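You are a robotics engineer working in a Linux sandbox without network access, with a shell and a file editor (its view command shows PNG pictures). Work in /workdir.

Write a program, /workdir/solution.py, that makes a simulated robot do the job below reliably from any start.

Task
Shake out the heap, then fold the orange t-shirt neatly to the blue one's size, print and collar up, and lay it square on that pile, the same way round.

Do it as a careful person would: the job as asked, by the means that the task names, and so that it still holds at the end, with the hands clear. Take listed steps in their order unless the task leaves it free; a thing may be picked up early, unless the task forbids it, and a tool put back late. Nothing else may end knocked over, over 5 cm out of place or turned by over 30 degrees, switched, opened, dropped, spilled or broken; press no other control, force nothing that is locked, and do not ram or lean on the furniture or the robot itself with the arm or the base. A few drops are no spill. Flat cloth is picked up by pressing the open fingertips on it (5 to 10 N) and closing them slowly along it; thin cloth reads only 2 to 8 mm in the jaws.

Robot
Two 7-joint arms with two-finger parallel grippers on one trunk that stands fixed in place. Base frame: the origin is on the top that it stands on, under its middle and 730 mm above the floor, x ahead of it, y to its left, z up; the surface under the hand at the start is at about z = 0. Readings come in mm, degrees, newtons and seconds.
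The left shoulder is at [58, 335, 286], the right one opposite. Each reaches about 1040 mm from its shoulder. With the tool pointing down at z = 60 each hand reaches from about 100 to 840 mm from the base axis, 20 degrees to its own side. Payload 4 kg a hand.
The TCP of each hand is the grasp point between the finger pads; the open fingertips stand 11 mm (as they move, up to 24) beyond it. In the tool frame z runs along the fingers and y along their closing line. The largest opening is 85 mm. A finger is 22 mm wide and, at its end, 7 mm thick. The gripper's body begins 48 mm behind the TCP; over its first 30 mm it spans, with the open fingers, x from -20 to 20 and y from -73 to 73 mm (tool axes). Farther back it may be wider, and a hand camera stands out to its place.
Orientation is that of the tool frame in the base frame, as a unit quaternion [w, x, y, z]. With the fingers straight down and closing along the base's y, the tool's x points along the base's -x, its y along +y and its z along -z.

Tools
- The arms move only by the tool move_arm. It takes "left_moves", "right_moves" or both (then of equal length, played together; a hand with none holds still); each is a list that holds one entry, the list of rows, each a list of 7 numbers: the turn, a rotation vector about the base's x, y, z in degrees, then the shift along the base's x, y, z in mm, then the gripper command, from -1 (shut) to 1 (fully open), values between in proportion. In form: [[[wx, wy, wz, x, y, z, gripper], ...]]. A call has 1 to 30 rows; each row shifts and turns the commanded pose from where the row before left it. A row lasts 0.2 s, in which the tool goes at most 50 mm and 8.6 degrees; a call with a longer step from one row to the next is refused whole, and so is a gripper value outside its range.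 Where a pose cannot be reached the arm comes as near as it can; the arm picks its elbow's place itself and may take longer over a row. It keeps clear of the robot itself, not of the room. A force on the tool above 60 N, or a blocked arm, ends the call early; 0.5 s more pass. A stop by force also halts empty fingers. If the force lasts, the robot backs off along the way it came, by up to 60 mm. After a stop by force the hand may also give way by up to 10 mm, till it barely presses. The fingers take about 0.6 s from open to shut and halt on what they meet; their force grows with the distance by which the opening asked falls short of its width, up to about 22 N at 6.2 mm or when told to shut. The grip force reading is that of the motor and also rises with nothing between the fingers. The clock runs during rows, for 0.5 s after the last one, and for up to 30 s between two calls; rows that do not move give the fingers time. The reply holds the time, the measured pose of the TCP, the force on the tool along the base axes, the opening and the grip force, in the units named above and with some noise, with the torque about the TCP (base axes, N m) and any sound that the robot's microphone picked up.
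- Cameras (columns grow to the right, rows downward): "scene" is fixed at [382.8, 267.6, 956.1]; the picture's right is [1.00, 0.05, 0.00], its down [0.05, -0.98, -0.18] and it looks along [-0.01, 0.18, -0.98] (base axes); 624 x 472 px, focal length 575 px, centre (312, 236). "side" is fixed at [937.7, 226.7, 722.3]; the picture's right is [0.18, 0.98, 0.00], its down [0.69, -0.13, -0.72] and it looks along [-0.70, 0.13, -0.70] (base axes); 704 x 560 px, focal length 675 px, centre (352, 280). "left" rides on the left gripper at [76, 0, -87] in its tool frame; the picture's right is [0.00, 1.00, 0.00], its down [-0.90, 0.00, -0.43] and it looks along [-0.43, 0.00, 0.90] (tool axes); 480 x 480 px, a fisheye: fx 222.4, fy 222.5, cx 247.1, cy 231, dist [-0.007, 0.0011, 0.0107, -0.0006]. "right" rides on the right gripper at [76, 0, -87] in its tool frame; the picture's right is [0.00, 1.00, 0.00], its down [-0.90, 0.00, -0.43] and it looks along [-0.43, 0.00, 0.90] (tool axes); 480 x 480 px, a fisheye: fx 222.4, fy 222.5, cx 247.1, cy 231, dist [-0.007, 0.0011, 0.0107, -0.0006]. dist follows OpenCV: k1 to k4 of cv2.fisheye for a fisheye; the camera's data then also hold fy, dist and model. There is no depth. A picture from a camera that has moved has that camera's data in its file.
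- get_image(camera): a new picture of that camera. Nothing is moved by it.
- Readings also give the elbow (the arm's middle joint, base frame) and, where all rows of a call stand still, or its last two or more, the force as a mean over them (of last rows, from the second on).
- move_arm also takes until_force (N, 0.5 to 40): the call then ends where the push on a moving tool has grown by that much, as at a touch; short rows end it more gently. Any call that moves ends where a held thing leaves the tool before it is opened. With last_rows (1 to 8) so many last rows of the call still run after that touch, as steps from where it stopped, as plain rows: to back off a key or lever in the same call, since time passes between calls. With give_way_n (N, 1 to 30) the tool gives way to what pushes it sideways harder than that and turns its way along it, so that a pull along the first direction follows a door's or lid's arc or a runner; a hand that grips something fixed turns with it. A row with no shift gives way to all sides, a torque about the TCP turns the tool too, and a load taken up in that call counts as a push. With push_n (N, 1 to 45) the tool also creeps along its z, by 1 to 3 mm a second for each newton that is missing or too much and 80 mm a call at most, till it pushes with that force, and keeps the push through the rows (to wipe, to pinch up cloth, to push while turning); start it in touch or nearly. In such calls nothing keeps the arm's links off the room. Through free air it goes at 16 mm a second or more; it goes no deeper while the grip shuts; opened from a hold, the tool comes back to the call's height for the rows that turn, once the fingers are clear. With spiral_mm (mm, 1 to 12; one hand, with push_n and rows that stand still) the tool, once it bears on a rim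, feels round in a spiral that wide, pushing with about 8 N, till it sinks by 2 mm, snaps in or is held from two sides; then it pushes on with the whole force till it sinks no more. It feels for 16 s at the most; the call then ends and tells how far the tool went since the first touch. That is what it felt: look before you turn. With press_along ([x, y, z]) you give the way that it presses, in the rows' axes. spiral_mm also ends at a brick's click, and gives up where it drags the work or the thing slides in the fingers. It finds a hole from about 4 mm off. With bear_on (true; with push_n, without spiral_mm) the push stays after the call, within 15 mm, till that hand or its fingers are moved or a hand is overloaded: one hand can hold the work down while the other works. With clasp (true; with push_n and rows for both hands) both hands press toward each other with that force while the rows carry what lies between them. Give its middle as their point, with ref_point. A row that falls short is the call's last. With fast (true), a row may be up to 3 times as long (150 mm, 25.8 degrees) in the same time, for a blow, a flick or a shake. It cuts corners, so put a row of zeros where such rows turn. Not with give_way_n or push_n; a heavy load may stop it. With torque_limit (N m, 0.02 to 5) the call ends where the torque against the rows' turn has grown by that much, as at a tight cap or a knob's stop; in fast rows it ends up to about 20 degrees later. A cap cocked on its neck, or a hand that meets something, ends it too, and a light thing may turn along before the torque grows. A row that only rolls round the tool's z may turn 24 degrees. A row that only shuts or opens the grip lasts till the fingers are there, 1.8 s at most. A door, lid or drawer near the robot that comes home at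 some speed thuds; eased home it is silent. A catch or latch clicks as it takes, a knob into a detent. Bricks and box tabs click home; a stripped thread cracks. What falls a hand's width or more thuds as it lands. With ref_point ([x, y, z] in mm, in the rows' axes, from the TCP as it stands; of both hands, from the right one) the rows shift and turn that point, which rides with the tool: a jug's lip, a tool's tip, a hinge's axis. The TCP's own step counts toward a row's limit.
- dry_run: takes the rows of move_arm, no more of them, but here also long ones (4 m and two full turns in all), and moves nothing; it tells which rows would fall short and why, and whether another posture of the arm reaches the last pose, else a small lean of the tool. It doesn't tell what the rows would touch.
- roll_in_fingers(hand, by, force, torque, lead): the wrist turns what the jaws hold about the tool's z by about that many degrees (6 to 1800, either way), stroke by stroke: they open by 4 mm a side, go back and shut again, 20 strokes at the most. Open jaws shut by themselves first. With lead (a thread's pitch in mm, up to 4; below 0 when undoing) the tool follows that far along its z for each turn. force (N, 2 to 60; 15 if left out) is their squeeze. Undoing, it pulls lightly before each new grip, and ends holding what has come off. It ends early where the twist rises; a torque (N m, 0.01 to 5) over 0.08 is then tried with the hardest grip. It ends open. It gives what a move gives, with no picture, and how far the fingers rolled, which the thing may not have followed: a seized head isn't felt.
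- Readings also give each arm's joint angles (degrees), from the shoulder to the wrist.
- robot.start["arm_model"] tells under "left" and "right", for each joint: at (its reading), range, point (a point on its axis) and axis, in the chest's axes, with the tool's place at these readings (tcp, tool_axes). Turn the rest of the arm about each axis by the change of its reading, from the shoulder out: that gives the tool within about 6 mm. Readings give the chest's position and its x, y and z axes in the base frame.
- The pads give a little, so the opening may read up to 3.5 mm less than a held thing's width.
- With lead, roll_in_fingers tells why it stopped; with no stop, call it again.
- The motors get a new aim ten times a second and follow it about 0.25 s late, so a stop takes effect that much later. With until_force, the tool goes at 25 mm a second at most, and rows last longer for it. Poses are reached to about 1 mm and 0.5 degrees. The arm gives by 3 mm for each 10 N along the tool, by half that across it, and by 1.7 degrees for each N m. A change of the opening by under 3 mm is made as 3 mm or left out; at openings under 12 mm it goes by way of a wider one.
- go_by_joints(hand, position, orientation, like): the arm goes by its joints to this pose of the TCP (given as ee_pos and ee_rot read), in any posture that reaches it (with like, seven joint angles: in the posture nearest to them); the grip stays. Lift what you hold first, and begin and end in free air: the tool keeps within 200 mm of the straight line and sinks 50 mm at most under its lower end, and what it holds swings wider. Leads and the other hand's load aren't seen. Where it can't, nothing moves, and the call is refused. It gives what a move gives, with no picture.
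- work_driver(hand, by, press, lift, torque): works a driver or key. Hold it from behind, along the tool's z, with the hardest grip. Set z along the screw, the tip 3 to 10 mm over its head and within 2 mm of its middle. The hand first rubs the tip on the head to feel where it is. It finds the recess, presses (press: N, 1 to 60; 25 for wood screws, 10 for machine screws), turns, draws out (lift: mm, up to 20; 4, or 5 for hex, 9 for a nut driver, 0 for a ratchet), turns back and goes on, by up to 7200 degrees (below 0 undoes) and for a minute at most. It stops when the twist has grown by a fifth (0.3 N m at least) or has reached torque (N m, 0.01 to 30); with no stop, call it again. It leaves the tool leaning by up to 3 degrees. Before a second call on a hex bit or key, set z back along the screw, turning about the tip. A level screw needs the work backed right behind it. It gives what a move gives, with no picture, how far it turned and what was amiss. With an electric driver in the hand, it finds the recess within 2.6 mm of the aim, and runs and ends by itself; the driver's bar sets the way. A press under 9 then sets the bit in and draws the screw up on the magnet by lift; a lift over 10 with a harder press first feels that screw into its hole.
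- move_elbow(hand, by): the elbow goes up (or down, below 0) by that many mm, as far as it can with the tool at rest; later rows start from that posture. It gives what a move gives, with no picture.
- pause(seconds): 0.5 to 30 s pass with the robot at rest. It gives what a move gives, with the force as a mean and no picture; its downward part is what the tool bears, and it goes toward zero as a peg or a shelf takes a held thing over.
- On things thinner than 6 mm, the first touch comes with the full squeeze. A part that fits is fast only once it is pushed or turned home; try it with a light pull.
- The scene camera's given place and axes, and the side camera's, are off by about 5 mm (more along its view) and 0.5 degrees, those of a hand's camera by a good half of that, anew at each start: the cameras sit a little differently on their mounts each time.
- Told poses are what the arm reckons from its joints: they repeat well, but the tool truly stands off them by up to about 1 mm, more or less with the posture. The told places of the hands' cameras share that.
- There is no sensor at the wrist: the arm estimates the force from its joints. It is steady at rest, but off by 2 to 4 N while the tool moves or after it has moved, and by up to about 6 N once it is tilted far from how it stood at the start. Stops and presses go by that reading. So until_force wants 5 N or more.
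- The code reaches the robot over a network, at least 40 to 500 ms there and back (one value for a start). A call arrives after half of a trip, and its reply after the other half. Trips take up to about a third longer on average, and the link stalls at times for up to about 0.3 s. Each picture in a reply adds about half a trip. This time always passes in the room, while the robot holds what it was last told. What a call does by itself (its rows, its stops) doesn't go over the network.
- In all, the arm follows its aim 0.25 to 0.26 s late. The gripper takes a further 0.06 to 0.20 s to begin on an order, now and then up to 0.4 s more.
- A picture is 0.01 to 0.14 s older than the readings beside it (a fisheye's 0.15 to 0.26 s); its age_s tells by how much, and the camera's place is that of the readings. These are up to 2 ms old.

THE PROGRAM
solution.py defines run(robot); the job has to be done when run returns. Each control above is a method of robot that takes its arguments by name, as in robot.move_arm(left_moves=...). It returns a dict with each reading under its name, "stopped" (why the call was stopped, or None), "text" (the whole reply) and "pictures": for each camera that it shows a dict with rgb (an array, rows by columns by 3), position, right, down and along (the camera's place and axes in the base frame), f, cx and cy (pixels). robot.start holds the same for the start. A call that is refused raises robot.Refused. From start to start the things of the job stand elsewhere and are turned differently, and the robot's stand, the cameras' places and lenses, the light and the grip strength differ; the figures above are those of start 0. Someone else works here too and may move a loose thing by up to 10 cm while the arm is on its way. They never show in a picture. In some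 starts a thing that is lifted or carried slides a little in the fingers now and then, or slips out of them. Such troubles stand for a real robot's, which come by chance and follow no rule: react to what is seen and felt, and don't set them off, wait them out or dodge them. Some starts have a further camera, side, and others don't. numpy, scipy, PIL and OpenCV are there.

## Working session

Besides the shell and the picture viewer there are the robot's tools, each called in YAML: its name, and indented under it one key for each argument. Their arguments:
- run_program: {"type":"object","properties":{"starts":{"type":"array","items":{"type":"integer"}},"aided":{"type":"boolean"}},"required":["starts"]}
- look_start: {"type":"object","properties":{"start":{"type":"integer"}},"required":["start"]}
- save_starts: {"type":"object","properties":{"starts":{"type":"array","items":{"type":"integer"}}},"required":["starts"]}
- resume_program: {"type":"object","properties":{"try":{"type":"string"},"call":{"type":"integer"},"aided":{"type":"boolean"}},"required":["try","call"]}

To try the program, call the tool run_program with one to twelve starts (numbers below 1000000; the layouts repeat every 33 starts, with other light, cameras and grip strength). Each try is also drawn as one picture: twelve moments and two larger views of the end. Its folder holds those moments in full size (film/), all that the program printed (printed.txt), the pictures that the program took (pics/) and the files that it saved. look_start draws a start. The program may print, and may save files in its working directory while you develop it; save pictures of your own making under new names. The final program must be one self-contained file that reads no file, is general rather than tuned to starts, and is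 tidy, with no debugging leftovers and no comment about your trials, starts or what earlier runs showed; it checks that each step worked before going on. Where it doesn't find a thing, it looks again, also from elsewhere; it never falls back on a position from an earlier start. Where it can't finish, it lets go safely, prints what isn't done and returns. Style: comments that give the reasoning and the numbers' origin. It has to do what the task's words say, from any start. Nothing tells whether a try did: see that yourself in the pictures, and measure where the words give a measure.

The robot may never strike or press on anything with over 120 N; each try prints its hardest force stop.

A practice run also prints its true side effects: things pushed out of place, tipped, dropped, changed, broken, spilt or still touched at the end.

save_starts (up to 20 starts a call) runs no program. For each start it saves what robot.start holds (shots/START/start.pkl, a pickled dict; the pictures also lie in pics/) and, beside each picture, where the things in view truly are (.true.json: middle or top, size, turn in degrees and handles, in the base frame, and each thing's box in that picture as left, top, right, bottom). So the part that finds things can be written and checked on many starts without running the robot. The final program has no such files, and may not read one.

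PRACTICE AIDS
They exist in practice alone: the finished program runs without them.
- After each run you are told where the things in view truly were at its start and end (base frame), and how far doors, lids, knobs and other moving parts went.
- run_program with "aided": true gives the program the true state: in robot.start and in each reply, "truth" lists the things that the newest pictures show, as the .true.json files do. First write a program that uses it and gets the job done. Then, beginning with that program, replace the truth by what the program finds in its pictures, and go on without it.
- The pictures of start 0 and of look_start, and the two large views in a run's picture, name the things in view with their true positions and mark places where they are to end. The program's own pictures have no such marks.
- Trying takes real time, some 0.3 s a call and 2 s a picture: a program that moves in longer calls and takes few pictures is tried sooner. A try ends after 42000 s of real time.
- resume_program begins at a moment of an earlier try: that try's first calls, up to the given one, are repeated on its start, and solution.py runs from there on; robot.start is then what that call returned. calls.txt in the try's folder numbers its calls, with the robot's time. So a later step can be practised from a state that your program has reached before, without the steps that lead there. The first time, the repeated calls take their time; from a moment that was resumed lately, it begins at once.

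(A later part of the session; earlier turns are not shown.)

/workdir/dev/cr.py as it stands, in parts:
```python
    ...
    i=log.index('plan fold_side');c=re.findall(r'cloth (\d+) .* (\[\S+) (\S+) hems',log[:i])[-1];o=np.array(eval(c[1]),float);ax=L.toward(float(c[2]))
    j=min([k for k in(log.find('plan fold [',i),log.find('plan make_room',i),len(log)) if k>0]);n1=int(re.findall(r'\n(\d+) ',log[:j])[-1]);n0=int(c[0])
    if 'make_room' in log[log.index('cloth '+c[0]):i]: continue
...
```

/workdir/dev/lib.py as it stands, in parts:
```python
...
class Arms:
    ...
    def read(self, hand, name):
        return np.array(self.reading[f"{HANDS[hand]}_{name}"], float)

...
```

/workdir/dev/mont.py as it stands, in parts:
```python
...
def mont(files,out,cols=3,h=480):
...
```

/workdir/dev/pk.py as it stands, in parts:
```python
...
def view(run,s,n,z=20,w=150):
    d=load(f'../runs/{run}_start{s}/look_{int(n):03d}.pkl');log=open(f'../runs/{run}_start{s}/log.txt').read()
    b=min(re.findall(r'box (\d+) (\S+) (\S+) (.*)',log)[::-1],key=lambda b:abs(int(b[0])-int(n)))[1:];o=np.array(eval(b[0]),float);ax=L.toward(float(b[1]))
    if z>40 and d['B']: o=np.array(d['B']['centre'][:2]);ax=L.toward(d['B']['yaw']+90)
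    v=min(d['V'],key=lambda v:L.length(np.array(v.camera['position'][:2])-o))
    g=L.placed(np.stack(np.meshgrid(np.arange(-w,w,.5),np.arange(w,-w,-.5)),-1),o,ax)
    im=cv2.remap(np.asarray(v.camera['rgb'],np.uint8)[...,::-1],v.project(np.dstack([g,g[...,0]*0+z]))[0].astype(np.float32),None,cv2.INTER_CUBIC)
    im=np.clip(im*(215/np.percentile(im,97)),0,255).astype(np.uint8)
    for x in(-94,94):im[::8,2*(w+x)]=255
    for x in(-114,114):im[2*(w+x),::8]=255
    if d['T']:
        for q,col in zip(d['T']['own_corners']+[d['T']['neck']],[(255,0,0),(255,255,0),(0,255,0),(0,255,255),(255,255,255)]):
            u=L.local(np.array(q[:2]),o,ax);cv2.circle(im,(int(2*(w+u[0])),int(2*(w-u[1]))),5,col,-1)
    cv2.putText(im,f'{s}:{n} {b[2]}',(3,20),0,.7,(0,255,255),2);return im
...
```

run_program:
  starts: [198,199,201,202,203,204,207,213,214,220,225,226]
  aided: true

```text
start 198: the program ran to its end; ended at 411 s after 143 calls; force stops 0; side effects: none; picture: runs/012_start198/film.png
truly, at the start (base frame, mm): orange t-shirt middle [509.0, 285.0, 32.0], its own corners (two of the hem, then the upper outer ends) [[557.0, 323.0, 1.0], [512.0, 294.0, 2.0], [423.0, 350.0, 1.0], [593.0, 256.0, 1.0]], the middle of its top edge [426.0, 245.0, 4.0], 20% lying open; folded blue t-shirt middle [277.0, 468.0, 31.0], turned 133.0 degrees; folded green t-shirt middle [271.0, 477.0, 10.0], turned 130.0 degrees
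truly, at the end (base frame, mm): orange t-shirt middle [296.0, 478.0, 55.0], its own corners (two of the hem, then the upper outer ends) [[256.0, 414.0, 53.0], [236.0, 452.0, 58.0], [255.0, 522.0, 53.0], [328.0, 439.0, 51.0]], the middle of its top edge [215.0, 389.0, 43.0], 29% lying open; folded blue t-shirt middle [277.0, 468.0, 31.0], turned 133.0 degrees
truly, parts that move: iron heat dial turns from 0 (shut) to 270 (open) degrees: 0 at the start, 0 to 0 on the way, 0 at the end

start 199: the program ran to its end; ended at 401 s after 146 calls; force stops 0; side effects: none; picture: runs/012_start199/film.png
truly, at the start (base frame, mm): orange t-shirt middle [483.0, 505.0, 32.0], its own corners (two of the hem, then the upper outer ends) [[516.0, 557.0, 1.0], [483.0, 514.0, 2.0], [381.0, 539.0, 1.0], [572.0, 504.0, 1.0]], the middle of its top edge [418.0, 440.0, 4.0], 20% lying open; folded blue t-shirt middle [283.0, 642.0, 31.0], turned 136.0 degrees; folded green t-shirt middle [277.0, 648.0, 10.0], turned 133.0 degrees; linen napkin middle [615.0, -165.0, 131.0], its own corners [[619.0, 66.0, 132.0], [401.0, -146.0, 134.0], [606.0, -375.0, 131.0], [825.0, -163.0, 131.0]], 100% lying open
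truly, at the end (base frame, mm): orange t-shirt middle [298.0, 668.0, 56.0], its own corners (two of the hem, then the upper outer ends) [[277.0, 600.0, 56.0], [226.0, 634.0, 52.0], [284.0, 678.0, 54.0], [335.0, 626.0, 63.0]], the middle of its top edge [231.0, 586.0, 43.0], 28% lying open; folded blue t-shirt middle [283.0, 642.0, 31.0], turned 136.0 degrees; folded green t-shirt middle [277.0, 648.0, 10.0], turned 133.0 degrees
truly, parts that move: iron heat dial turns from 0 (shut) to 270 (open) degrees: 0 at the start, 0 to 0 on the way, 0 at the end

start 201: the program ran to its end; ended at 264 s after 105 calls; force stops 0; side effects: none; picture: runs/012_start201/film.png
truly, at the start (base frame, mm): orange t-shirt middle [590.0, 329.0, 32.0], its own corners (two of the hem, then the upper outer ends) [[629.0, 378.0, 1.0], [591.0, 338.0, 2.0], [492.0, 374.0, 1.0], [678.0, 320.0, 1.0]], the middle of its top edge [519.0, 272.0, 4.0], 20% lying open; folded blue t-shirt middle [356.0, 478.0, 31.0], turned 109.0 degrees; folded green t-shirt middle [359.0, 484.0, 10.0], turned 106.0 degrees
truly, at the end (base frame, mm): orange t-shirt middle [377.0, 480.0, 56.0], its own corners (two of the hem, then the upper outer ends) [[316.0, 409.0, 53.0], [296.0, 488.0, 61.0], [376.0, 493.0, 46.0], [399.0, 443.0, 50.0]], the middle of its top edge [297.0, 433.0, 44.0], 28% lying open; folded blue t-shirt middle [356.0, 478.0, 31.0], turned 109.0 degrees; folded green t-shirt middle [359.0, 484.0, 10.0], turned 106.0 degrees

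start 202: the program ran to its end; ended at 692 s after 262 calls; force stops 0; side effects: none; picture: runs/012_start202/film.png
truly, at the start (base frame, mm): orange t-shirt middle [459.0, 465.0, 32.0], its own corners (two of the hem, then the upper outer ends) [[513.0, 496.0, 1.0], [463.0, 473.0, 2.0], [385.0, 543.0, 1.0], [537.0, 424.0, 1.0]], the middle of its top edge [371.0, 438.0, 4.0], 20% lying open; folded blue t-shirt middle [258.0, 571.0, 31.0], turned 142.0 degrees; folded green t-shirt middle [254.0, 573.0, 10.0], turned 140.0 degrees; linen napkin middle [579.0, -201.0, 131.0], its own corners [[584.0, 31.0, 132.0], [366.0, -181.0, 134.0], [571.0, -410.0, 131.0], [790.0, -198.0, 131.0]], 100% lying open
truly, at the end (base frame, mm): orange t-shirt middle [277.0, 592.0, 55.0], its own corners (two of the hem, then the upper outer ends) [[262.0, 502.0, 56.0], [209.0, 549.0, 49.0], [232.0, 649.0, 51.0], [277.0, 583.0, 52.0]], the middle of its top edge [211.0, 507.0, 43.0], 27% lying open; folded blue t-shirt middle [258.0, 571.0, 31.0], turned 142.0 degrees; folded green t-shirt middle [254.0, 573.0, 10.0], turned 140.0 degrees
truly, parts that move: iron heat dial turns from 0 (shut) to 270 (open) degrees: 0 at the start, 0 to 0 on the way, 0 at the end

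start 203: the program ran to its end; ended at 428 s after 151 calls; force stops 0; side effects: none; picture: runs/012_start203/film.png
truly, at the start (base frame, mm): orange t-shirt middle [585.0, -95.0, 32.0], its own corners (two of the hem, then the upper outer ends) [[647.0, -89.0, 1.0], [592.0, -90.0, 2.0], [550.0, 6.0, 1.0], [639.0, -165.0, 1.0]], the middle of its top edge [494.0, -83.0, 4.0], 19% lying open; folded blue t-shirt middle [508.0, 177.0, 31.0], turned 76.0 degrees; folded green t-shirt middle [512.0, 187.0, 10.0], turned 74.0 degrees; iron heat dial middle [715.0, -600.0, 209.0], turned to 0.0 degrees (shut 0.0, open 270.0); iron middle [730.0, -600.0, 206.0], turned -180.0 degrees
truly, at the end (base frame, mm): orange t-shirt middle [523.0, 173.0, 55.0], its own corners (two of the hem, then the upper outer ends) [[422.0, 171.0, 54.0], [465.0, 235.0, 57.0], [518.0, 178.0, 46.0], [518.0, 153.0, 54.0]], the middle of its top edge [415.0, 199.0, 43.0], 29% lying open; folded blue t-shirt middle [514.0, 180.0, 31.0], turned 71.0 degrees; folded green t-shirt middle [512.0, 187.0, 10.0], turned 74.0 degrees
truly, parts that move: iron heat dial turns from 0 (shut) to 270 (open) degrees: 0 at the start, 0 to 0 on the way, 0 at the end

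start 204: the program ran to its end; ended at 348 s after 126 calls; force stops 0; side effects: none; picture: runs/012_start204/film.png
truly, at the start (base frame, mm): orange t-shirt middle [435.0, -525.0, 32.0], its own corners (two of the hem, then the upper outer ends) [[474.0, -574.0, 1.0], [444.0, -528.0, 2.0], [501.0, -440.0, 1.0], [406.0, -609.0, 1.0]], the middle of its top edge [396.0, -443.0, 4.0], 19% lying open; folded blue t-shirt middle [628.0, -257.0, 31.0], turned 38.0 degrees; folded green t-shirt middle [640.0, -248.0, 10.0], turned 36.0 degrees
truly, at the end (base frame, mm): orange t-shirt middle [567.0, -253.0, 46.0], its own corners (two of the hem, then the upper outer ends) [[504.0, -191.0, 34.0], [604.0, -162.0, 56.0], [631.0, -228.0, 51.0], [550.0, -250.0, 47.0]], the middle of its top edge [549.0, -167.0, 9.0], 27% lying open; folded blue t-shirt middle [628.0, -257.0, 31.0], turned 38.0 degrees; folded green t-shirt middle [640.0, -248.0, 10.0], turned 36.0 degrees
truly, parts that move: iron heat dial turns from 0 (shut) to 270 (open) degrees: 0 at the start, 0 to 0 on the way, 0 at the end

start 207: the program ran to its end; ended at 300 s after 119 calls; force stops 0; side effects: none; picture: runs/012_start207/film.png
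truly, at the start (base frame, mm): orange t-shirt middle [564.0, -24.0, 32.0], its own corners (two of the hem, then the upper outer ends) [[626.0, -21.0, 1.0], [572.0, -19.0, 2.0], [534.0, 79.0, 1.0], [615.0, -97.0, 1.0]], the middle of its top edge [474.0, -8.0, 4.0], 19% lying open; folded blue t-shirt middle [624.0, 192.0, 31.0], turned 95.0 degrees; folded green t-shirt middle [622.0, 198.0, 10.0], turned 92.0 degrees
truly, at the end (base frame, mm): orange t-shirt middle [628.0, 191.0, 55.0], its own corners (two of the hem, then the upper outer ends) [[579.0, 161.0, 49.0], [596.0, 215.0, 50.0], [561.0, 224.0, 43.0], [622.0, 116.0, 52.0]], the middle of its top edge [538.0, 172.0, 43.0], 28% lying open; folded blue t-shirt middle [624.0, 192.0, 31.0], turned 95.0 degrees; folded green t-shirt middle [622.0, 198.0, 10.0], turned 92.0 degrees
truly, parts that move: iron heat dial turns from 0 (shut) to 270 (open) degrees: 0 at the start, 0 to 0 on the way, 0 at the end

start 213: the program ran to its end; ended at 527 s after 186 calls; force stops 0; side effects: none; picture: runs/012_start213/film.png
truly, at the start (base frame, mm): orange t-shirt middle [370.0, -421.0, 32.0], its own corners (two of the hem, then the upper outer ends) [[423.0, -454.0, 1.0], [380.0, -421.0, 2.0], [404.0, -319.0, 1.0], [371.0, -510.0, 1.0]], the middle of its top edge [305.0, -357.0, 4.0], 20% lying open; folded blue t-shirt middle [579.0, -203.0, 31.0], turned 50.0 degrees; folded green t-shirt middle [582.0, -197.0, 10.0], turned 47.0 degrees
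truly, at the end (base frame, mm): orange t-shirt middle [590.0, -213.0, 55.0], its own corners (two of the hem, then the upper outer ends) [[527.0, -172.0, 53.0], [542.0, -147.0, 57.0], [624.0, -172.0, 57.0], [595.0, -183.0, 69.0]], the middle of its top edge [520.0, -132.0, 43.0], 26% lying open; folded blue t-shirt middle [579.0, -203.0, 31.0], turned 50.0 degrees; folded green t-shirt middle [582.0, -197.0, 10.0], turned 47.0 degrees
truly, parts that move: iron heat dial turns from 0 (shut) to 270 (open) degrees: 0 at the start, 0 to 0 on the way, 0 at the end
Starting over: a side does not stay folded.

start 214: the program ran to its end; ended at 326 s after 123 calls; force stops 0; side effects: none; picture: runs/012_start214/film.png
truly, at the start (base frame, mm): orange t-shirt middle [575.0, -11.0, 32.0], its own corners (two of the hem, then the upper outer ends) [[637.0, -18.0, 1.0], [584.0, -7.0, 2.0], [560.0, 95.0, 1.0], [615.0, -91.0, 1.0]], the middle of its top edge [489.0, 18.0, 4.0], 19% lying open; folded blue t-shirt middle [582.0, 212.0, 31.0], turned 76.0 degrees; folded green t-shirt middle [586.0, 221.0, 10.0], turned 73.0 degrees; iron heat dial middle [665.0, -600.0, 209.0], turned to 0.0 degrees (shut 0.0, open 270.0); iron middle [680.0, -600.0, 206.0], turned -180.0 degrees; linen napkin middle [218.0, -602.0, 131.0], its own corners [[385.0, -441.0, 132.0], [81.0, -437.0, 134.0], [64.0, -744.0, 131.0], [369.0, -748.0, 131.0]], 100% lying open
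truly, at the end (base frame, mm): orange t-shirt middle [599.0, 219.0, 55.0], its own corners (two of the hem, then the upper outer ends) [[517.0, 208.0, 58.0], [531.0, 291.0, 50.0], [611.0, 237.0, 48.0], [566.0, 253.0, 49.0]], the middle of its top edge [512.0, 265.0, 43.0], 28% lying open; folded blue t-shirt middle [589.0, 222.0, 31.0], turned 57.0 degrees; folded green t-shirt middle [589.0, 222.0, 10.0], turned 72.0 degrees
truly, parts that move: iron heat dial turns from 0 (shut) to 270 (open) degrees: 0 at the start, 0 to 0 on the way, 0 at the end

start 220: the program ran to its end; ended at 313 s after 119 calls; force stops 0; side effects: none; picture: runs/012_start220/film.png
truly, at the start (base frame, mm): orange t-shirt middle [524.0, 428.0, 32.0], its own corners (two of the hem, then the upper outer ends) [[558.0, 480.0, 1.0], [524.0, 438.0, 2.0], [422.0, 463.0, 1.0], [613.0, 427.0, 1.0]], the middle of its top edge [459.0, 364.0, 4.0], 19% lying open; folded blue t-shirt middle [285.0, 554.0, 31.0], turned 128.0 degrees; folded green t-shirt middle [276.0, 566.0, 10.0], turned 125.0 degrees; linen napkin middle [650.0, -272.0, 131.0], its own corners [[655.0, -40.0, 132.0], [437.0, -252.0, 134.0], [641.0, -481.0, 131.0], [860.0, -269.0, 131.0]], 100% lying open
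truly, at the end (base frame, mm): orange t-shirt middle [294.0, 574.0, 55.0], its own corners (two of the hem, then the upper outer ends) [[282.0, 512.0, 53.0], [238.0, 550.0, 54.0], [184.0, 620.0, 37.0], [360.0, 520.0, 57.0]], the middle of its top edge [250.0, 523.0, 44.0], 26% lying open; folded blue t-shirt middle [285.0, 554.0, 31.0], turned 128.0 degrees; folded green t-shirt middle [276.0, 566.0, 10.0], turned 125.0 degrees
truly, parts that move: iron heat dial turns from 0 (shut) to 270 (open) degrees: 0 at the start, 0 to 0 on the way, 0 at the end

start 225: the program ran to its end; ended at 493 s after 172 calls; force stops 0; side effects: none; picture: runs/012_start225/film.png
truly, at the start (base frame, mm): orange t-shirt middle [601.0, 377.0, 32.0], its own corners (two of the hem, then the upper outer ends) [[641.0, 425.0, 1.0], [603.0, 386.0, 2.0], [504.0, 424.0, 1.0], [689.0, 366.0, 1.0]], the middle of its top edge [529.0, 321.0, 4.0], 20% lying open; folded blue t-shirt middle [377.0, 584.0, 31.0], turned 152.0 degrees; folded green t-shirt middle [373.0, 585.0, 10.0], turned 149.0 degrees; linen napkin middle [686.0, -236.0, 131.0], its own corners [[690.0, -5.0, 132.0], [472.0, -216.0, 134.0], [677.0, -446.0, 131.0], [896.0, -234.0, 131.0]], 100% lying open
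truly, at the end (base frame, mm): orange t-shirt middle [371.0, 586.0, 56.0], its own corners (two of the hem, then the upper outer ends) [[373.0, 501.0, 43.0], [318.0, 543.0, 52.0], [302.0, 592.0, 51.0], [444.0, 588.0, 51.0]], the middle of its top edge [316.0, 491.0, 50.0], 26% lying open; folded blue t-shirt middle [377.0, 584.0, 31.0], turned 152.0 degrees; folded green t-shirt middle [373.0, 585.0, 10.0], turned 149.0 degrees
Starting over: the table has no place for the next step.

start 226: the program ran to its end; ended at 1234 s after 384 calls; force stops 0; side effects: none; picture: runs/012_start226/film.png
truly, at the start (base frame, mm): orange t-shirt middle [463.0, 362.0, 32.0], its own corners (two of the hem, then the upper outer ends) [[497.0, 414.0, 1.0], [464.0, 371.0, 2.0], [361.0, 397.0, 1.0], [552.0, 361.0, 1.0]], the middle of its top edge [398.0, 298.0, 4.0], 20% lying open; folded blue t-shirt middle [164.0, 519.0, 31.0], turned 106.0 degrees; folded green t-shirt middle [168.0, 525.0, 10.0], turned 103.0 degrees; linen napkin middle [544.0, -236.0, 131.0], its own corners [[548.0, -5.0, 132.0], [331.0, -216.0, 134.0], [535.0, -446.0, 131.0], [754.0, -234.0, 131.0]], 100% lying open
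truly, at the end (base frame, mm): orange t-shirt middle [316.0, 321.0, 7.0], its own corners (two of the hem, then the upper outer ends) [[296.0, 233.0, 7.0], [162.0, 99.0, 11.0], [504.0, 173.0, 6.0], [297.0, 578.0, 9.0]], the middle of its top edge [467.0, 431.0, 2.0], 70% lying open; folded blue t-shirt middle [162.0, 516.0, 31.0], turned 100.0 degrees; folded green t-shirt middle [167.0, 525.0, 10.0], turned 103.0 degrees
truly, parts that move: iron heat dial turns from 0 (shut) to 270 (open) degrees: 0 at the start, 0 to 0 on the way, 0 at the end
Starting over: the hands have no room to take the folded shirt.
Starting over: the hands have no room to take the folded shirt.
Not done: the shirt is not folded, and the time is up.
```

```bash
cd /workdir/dev; export OMP_NUM_THREADS=1; for s in 198 199 201 202 203 204 207 213 214 220 225 226; do echo "$s $(head -1 ../runs/012_start$s/log.txt | sed "s/variant//; s/[{}']//g") | $(grep RESULT ../runs/012_start$s/log.txt | cut -c8-) | $(grep -oE 'real [0-9]+' ../runs/012_start$s/log.txt | tail -1)"; done
cat > res2.py <<'E'
# res2.py run h starts... : packet on the table (first look) and on the pile
import sys,re
from pk import *
run,h=sys.argv[1],int(sys.argv[2]);A=[];B=[]
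for s in sys.argv[3:]:
    log=open(f'../runs/{run}_start{s}/log.txt').read();i=log.rindex('plan fold [')
    ns=re.findall(r'box (\d+) ',log[i:]);A.append(view(run,s,ns[0]));B.append(view(run,s,ns[-1],58))
ims=[]
for k in range(0,len(A),6): pad=[A[0]*0]*(6-len(A[k:k+6]));ims+=A[k:k+6]+pad+B[k:k+6]+pad
mont(ims,'m.png',6,h)
E
python3 res2.py 012 330 198 207 220 199 202 204 213 225 201 203 214
```

```text
198  ARC: 125, SPREAD: 4, SLANT: 0.15, STRETCH: 4, PILE_SLANT: 0.3 | misfit 10 off [-1,-7] turn -0 [191,231] out 6 full 0.95 | real 3064
199  ARC: 70, SPREAD: 9, SLANT: 0.15, STRETCH: 9, PILE_SLANT: 0.15 | misfit 22 off [7,-20] turn 6 [198,211] out 4 full 0.96 | real 3297
201  ARC: 45, SPREAD: 4, SLANT: 0.3, STRETCH: 9, PILE_SLANT: 0.15 | misfit 17 off [1,-12] turn 0 [189,218] out 6 full 0.93 | real 2307
202  ARC: 70, SPREAD: 4, SLANT: 0.3, STRETCH: 4, PILE_SLANT: 0.3 | misfit 22 off [-3,-20] turn 1 [187,216] out 6 full 0.96 | real 5550
203  ARC: 45, SPREAD: 9, SLANT: 0.15, STRETCH: 4, PILE_SLANT: 0.15 | misfit 7 off [0,1] turn 1 [198,219] out 3 full 0.96 | real 3176
204  ARC: 70, SPREAD: 9, SLANT: 0.3, STRETCH: 9, PILE_SLANT: 0.3 | misfit 22 off [-33,39] turn -19 [179,206] out 4 full 0.91 | real 2889
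207  ARC: 125, SPREAD: 9, SLANT: 0.15, STRETCH: 9, PILE_SLANT: 0 | misfit 14 off [0,-6] turn -3 [185,221] out 8 full 0.99 | real 2634
213  ARC: 70, SPREAD: 4, SLANT: 0.15, STRETCH: 4, PILE_SLANT: 0.15 | misfit 17 off [-2,-8] turn -2 [183,216] out 5 full 0.97 | real 3282
214  ARC: 45, SPREAD: 4, SLANT: 0.15, STRETCH: 9, PILE_SLANT: 0.3 | misfit 12 off [2,-2] turn 2 [190,215] out 5 full 0.97 | real 3242
220  ARC: 125, SPREAD: 9, SLANT: 0.3, STRETCH: 9, PILE_SLANT: 0.15 | misfit 22 off [11,-19] turn 2 [189,209] out 9 full 0.95 | real 2763
225  ARC: 70, SPREAD: 9, SLANT: 0, STRETCH: 9, PILE_SLANT: 0 | misfit 16 off [6,7] turn 3 [181,216] out 4 full 0.94 | real 3612
226  ARC: 45, SPREAD: 9, SLANT: 0.3, STRETCH: 4, PILE_SLANT: 0.3 |  | real 6494
```

View /workdir/dev/m.png

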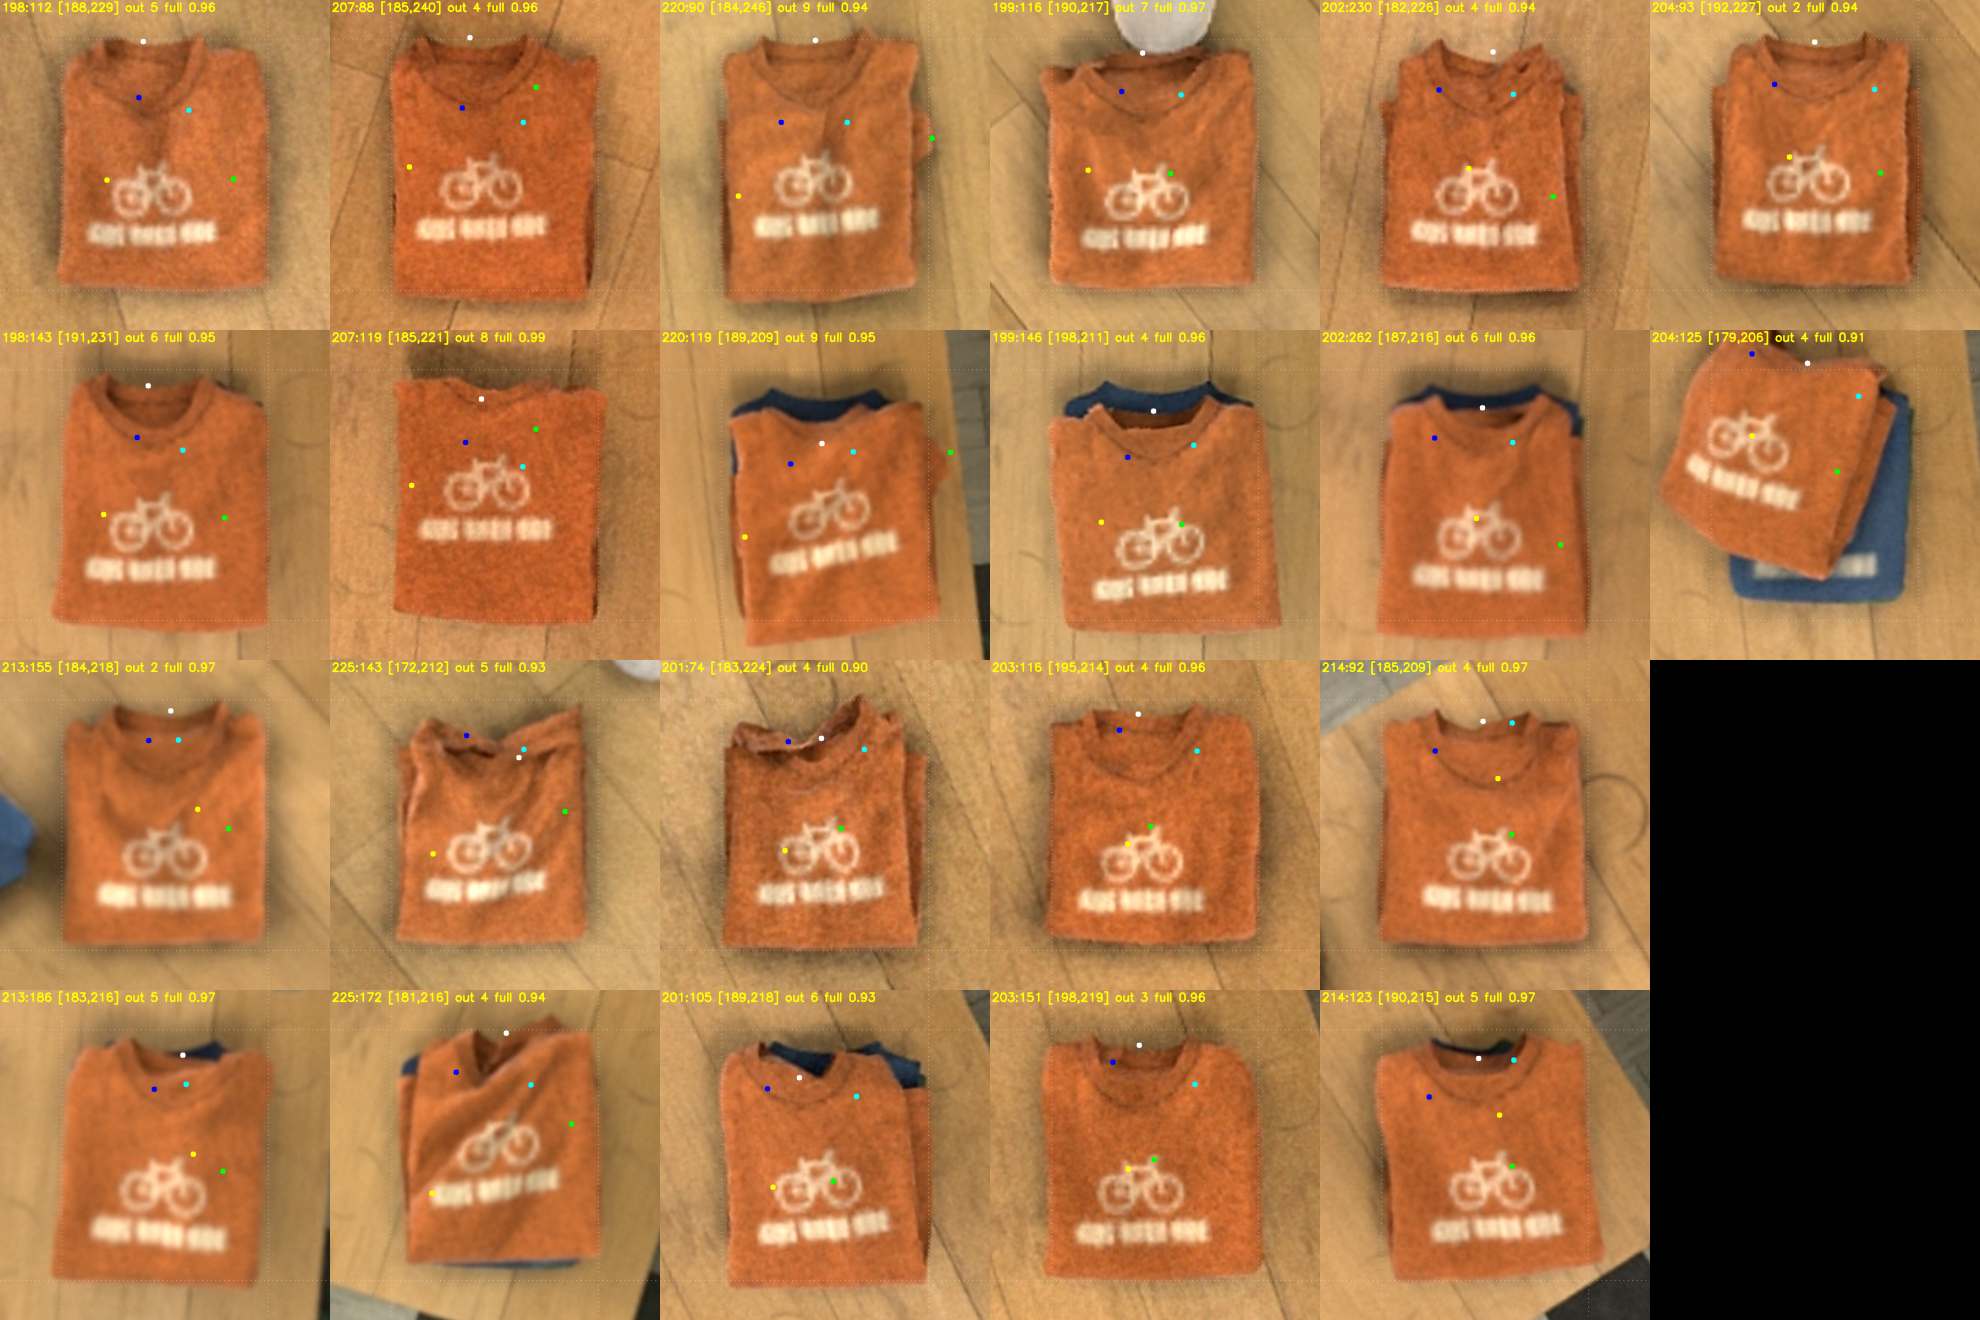

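```bash
cd /workdir; ls; wc -l src/*; cat src/e_tracks.py
```

```text
build.sh
dev
pics
runs
shots
solution.py
src
start0
  159 src/a_geometry.py
  210 src/b_vision.py
  371 src/c_arms.py
  200 src/d_scene.py
  198 src/e_tracks.py
  479 src/f_job.py
 1617 total
# ---------------------------------------------------------------- the hands' tracks

# A pinch sets one finger this far inside the cloth's edge and the other just outside it.
BITE = 34.0
LAYER = 1.3  # one layer of the cloth under a fingertip
GIVE = 0.3  # the arm yields this many mm for each N along the tool
PRESS = 7.0
TOE = 1.5


def pinch_poses(edge, inward, layers=2, bite=BITE, splay=UPRIGHT, ground=0.0):
    """Above an edge, on it, and shut on it.

    The hand moves inward as the jaws close, so the inner finger stands still and
    the outer one gathers the edge: the rest of the cloth stays where it lies.
    """
    width = 5 * round(bite / 5) + 10
    z = ground + layers * LAYER - PRESS * GIVE + corner_drop(splay)
    # Lean so that the outer finger, which has no cloth under it, comes near the table too.
    step = max(layers * LAYER - TOE, 0)
    lean = splay + inward * np.degrees(step / width)
    heading = bearing(inward) + 90
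    middle = edge + inward * (bite - width / 2)
    return [pose(middle, ground + 120, heading, lean, width), pose(middle, z - step / 2 - shortening(width), heading, lean, width),
            pose(middle + inward * (width / 2 - 2), z - step / 2 + 0.3, heading, lean)]


# A tip can be pinched from somewhat aside too, where the arm has no room for more.
SKEWS = np.array([0, -30, 30, -60, 60, -90, 90])
SKEW_COSTS = np.abs(SKEWS / 25)


def tip_tracks(tips, outward):
    return np.array([track(*pinch_poses(tips - outward * abs(skew) / 5, -toward(bearing(outward) + skew), 3)) for skew in SKEWS])


def lay_poses(grip, heading, end, way, hang, wipe):
    """From a grip up till the cloth hangs free, then down a slope that trails it out behind the hand.

    The slope is flatter than 45 degrees, so the cloth is dragged a little, which
    turns its lowest edge backward and pulls it straight.
    """
    return [altered(grip, z=min(0.75 * hang, 330)),
            pose(end - way * hang, min(hang + 110, 540), heading),
            pose(end - way * (hang + DRAG), hang + 20, heading),
            pose(end - way * 70, 75, heading),
            *release_poses(end, way, 20, heading, wipe=wipe)]


DRAG = 60
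LIFTED, HANGING, TOUCHDOWN, LAID = CARRY, CARRY + 1, CARRY + 2, CARRY + 4
WIPE = 40


def release_poses(end, way, z, heading, lean=UPRIGHT, width=35, wipe=WIPE):
    """Down, open while going on, and away.

    Going on, the rear finger wipes the pinched edge over, so that it falls flat.
    """
    return [pose(end, z, heading, lean), pose(end + way * 10, z - 3, heading, lean, width),
            pose(end + way * wipe, z - 6, heading, lean, width), pose(end + way * 1.3 * wipe, z + 90, heading, lean, JAWS)]


def pair_plans(grips, ends, ways, lines, span, hang, wipe=WIPE):
    """Plans that take cloth with both hands and lay it along ways, the left hand at +line, the right at -line."""
    before = wrap(bearing(grips[0, SHUT, XY] - grips[1, SHUT, XY]) - 90)
    turn = wrap(bearing(lines) - 90) - before  # the way round in which the arms don't cross
    return np.stack([track(*grip, *lay_poses(grip[SHUT], grip[SHUT, HEADING] + turn, ends + side * lines * span / 2,
                                             ways, hang, wipe)) for grip, side in zip(grips, (1, -1))], -3)


CORNER_INSET = 15.0  # half a finger's width and the cameras' error


def hem_track(corner, other, inward):
    """The jaws have to close along the shirt; pinched aslant, the hem stays rolled up."""
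    return track(*pinch_poses(corner + unit(other - corner) * CORNER_INSET, inward))


KEY_STEPS = [HOVER, TOUCH, SHUT, -2, -1]  # enough of a fold to judge it by
ROUNDING = 10.0  # cloth that a fold's round bend takes up beyond a sharp crease


def fold_track(edge, inward, travel, layers, z, bite=BITE, splay=UPRIGHT, wipe=WIPE, aside=0.0):
    """Take an edge and lay it down 'travel' farther in, on an arc too flat to drag the rest along."""
    grip = pinch_poses(edge, inward, layers, bite, splay)
    heading = grip[SHUT][..., HEADING]
    reach = max(travel / 2 - bite, 5)
    arc = [pose(placed((aside * a / np.pi, travel / 2 - reach * np.cos(a)), edge, inward),
                z * a / np.pi + (ARC if layers > 2 else 0.55 * reach + 20) * np.sin(a), heading, splay) for a in np.radians([45, 90, 135])]
    end, way = placed((aside, travel / 2 + reach), edge, inward), placed((np.sign(aside) * SLANT, 1), 0, inward)
    return track(*grip, *arc, *release_poses(end, way, z, heading, splay, wipe=wipe))


ARC = 125.0
STRETCH = 6.0
PILE_SLANT = 0.15
SLANT = 0.15
SPREAD = 6.0
def flap_track(origin, axis, side, half_width, point, home):
    """Fold a point (out, along) of a side's edge to the mirror image of its home, where it first lay.

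    The hem end is made narrower, so that the collar end covers it after the last fold.
    """
    at_hem = point[1] < ARMPIT[1] / 2
    crease = half_width - (10 if at_hem else 4)
    move = np.subtract((2 * crease + ROUNDING - home[0], home[1]), point)
    return fold_track(placed(np.multiply(point, (side, 1)), origin, axis), placed(unit(move) * (side, 1), 0, axis),
                      length(move), 2, 22 if at_hem else 28, wipe=WIPE if at_hem else SLEEVE_WIPE)


SLEEVE_WIPE = 10.0


# The collar's ends stand out, so the shoulders beside them are taken with a deeper bite.
SHOULDER_BITE = 45.0
# Hands that work side by side lean apart by this much, and may both lean one way besides.
SPLAY = 14.0
COMMON_LEANS = (0, -SPLAY, SPLAY)


def cross_fold_plans(collar, inward, half_width, packet_length):
    """Both hands fold the strip's collar end over its hem end. They take it where the sides lie on it."""
    # The collar's tips end the strip, 8 mm beyond the shoulders.
    return np.concatenate([
        either_way(*(fold_track(placed((side * (half_width - 20), 8), collar, inward), inward, 2 * (packet_length + 6), 4, 36,
                                SHOULDER_BITE, right_of(inward) * (lean - side * SPLAY), aside=side * SPREAD) for side in (1, -1)))
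        for lean in COMMON_LEANS])


PACKET_LAYERS = 8
# The packet is held this far from its fold, which is 30 mm inside the edge of its shorter hem half.
HOLD = 147.0
# Where the two hands are, from the pile's far edge, when the hanging packet starts down. Beyond the edge
# is best, for then the packet is drawn straight; but one hand may not reach that far.
TOUCHDOWNS = np.array([(-45, -45), (-45, -20), (-35, 0), (-25, 20), (-10, 35), (5, 50), (20, 65)])
TOUCHDOWNS = np.vstack([TOUCHDOWNS, TOUCHDOWNS[1:, ::-1]])
# The hands' lean aside at the packet and at the pile, and forward where the pile lies close to an arm's column.
STACK_LEANS = np.array(list(itertools.product(COMMON_LEANS, COMMON_LEANS, (0, 30))))
LAY_BACK, LAY_LOW, LAY_WIPE = 25.0, 22.0, 65.0


def stack_plans(centres, axes, size, pile, touchdown):
    """Both hands lift the packet by its open end and lay it on the pile, fold first.

    Shoulders and hem are held together, so no fold can open.
    """
    half_span, bite = min(size[0], pile.size[0]) / 2 - 23, np.clip(size[1] - 10 - HOLD, 50, 75)
    lines, across = right_of(axes), right_of(pile.axis)  # toward the left hand
    before = wrap(bearing(lines) - 90) + 90
    turn = wrap(bearing(across) - 90) + 90 - before  # the way round in which the arms don't cross
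    folds, goal = centres - axes * size[1] / 2, pile.centre - pile.axis * size[1] / 2
    hang = PILE_TOP + HOLD + 12  # the round fold stretches as it hangs
    taut = half_span + STRETCH
    narrowed = np.sqrt(taut ** 2 - np.ptp(touchdown) ** 2 / 4)

    def hand_track(hand, first_lean, last_lean, forward):
        side, start = (1, -1)[hand], touchdown[hand]
        grip = pinch_poses(folds + axes * (HOLD + bite) + side * half_span * lines, -axes, PACKET_LAYERS, bite,
                           lines * (first_lean - side * SPLAY))
        carried = []
        for share in np.linspace(0, 1, 4):
            line, heading = toward(before + share * turn), grip[SHUT][..., HEADING] + share * turn
            middle = (1 - share) * (folds + 50 * axes) + share * (goal + (touchdown.mean() + 90) * pile.axis)
            lean = line * ((1 - share) * first_lean + share * last_lean - side * SPLAY) + share * (forward - LAY_BACK) * pile.axis
            carried.append(pose(middle + side * (half_span + share * STRETCH) * line, hang + 30, heading, lean))
        slope = [(narrowed, start, hang + 20), (narrowed, max(start + 5, 10), hang - 26), (taut, HOLD - 25, PILE_TOP + LAY_LOW + 16)]
        carried += [pose(placed((side * s, t), goal, pile.axis), z, heading, lean) for s, t, z in slope]
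        end = within_reach(hand, pose(placed((side * taut, HOLD), goal, pile.axis), PILE_TOP + LAY_LOW, heading,
                                      lean + LAY_BACK * pile.axis))
        # In a leant hand one of the opening fingers sinks; the front one may, once it is past the pile.
        sinks = 35 / 2 * finger_axis(end)[..., XY] @ pile.axis
        wipe = (30 if forward else LAY_WIPE) * placed((side * PILE_SLANT, 1), 0, pile.axis)
        return track(*grip, *carried, end, altered(end, end[..., Z] - 3 + np.abs(sinks), 35, 10 * pile.axis),
                     altered(end, end[..., Z] - 6 + np.maximum(sinks, 0), 35, wipe),
                     altered(end, end[..., Z] + 50, JAWS, wipe))

    return np.array([both(0, hand_track(0, *leans), hand_track(1, *leans)) for leans in STACK_LEANS])


def slide_track(routes, layers, at=(0, 0)):
    """Press with wide open jaws on a point of the cloth and slide that along routes [..., step, (x, y, bearing)]."""
    steps = pose(placed(at, routes[..., XY], toward(routes[..., 2])), layers * LAYER - PRESS * GIVE - shortening(85),
                 routes[..., 2], width=85)
    first, last = steps[..., :1, :], steps[..., -1:, :]
    return np.concatenate([altered(first, z=120), first, steps, altered(last, z=120)], -2)


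def moved_plans(plans, start, goals):
    """Plans [goal, ...] for cloth that has been slid from start to goals, each (x, y, bearing)."""
    goals = goals.reshape((-1,) + (1,) * (plans.ndim - 1) + (3,))
    old, new = toward(start[2]), toward(goals[..., 2])
    moved = pose(placed(local(plans[..., XY], start[XY], old), goals[..., XY], new), plans[..., Z],
                 plans[..., HEADING] + goals[..., 2] - start[2], placed(local(plans[..., LEAN], 0, old), 0, new),
                 plans[..., WIDTH])
    return np.where(pinching_hands(plans)[..., None, None], moved, plans)
```

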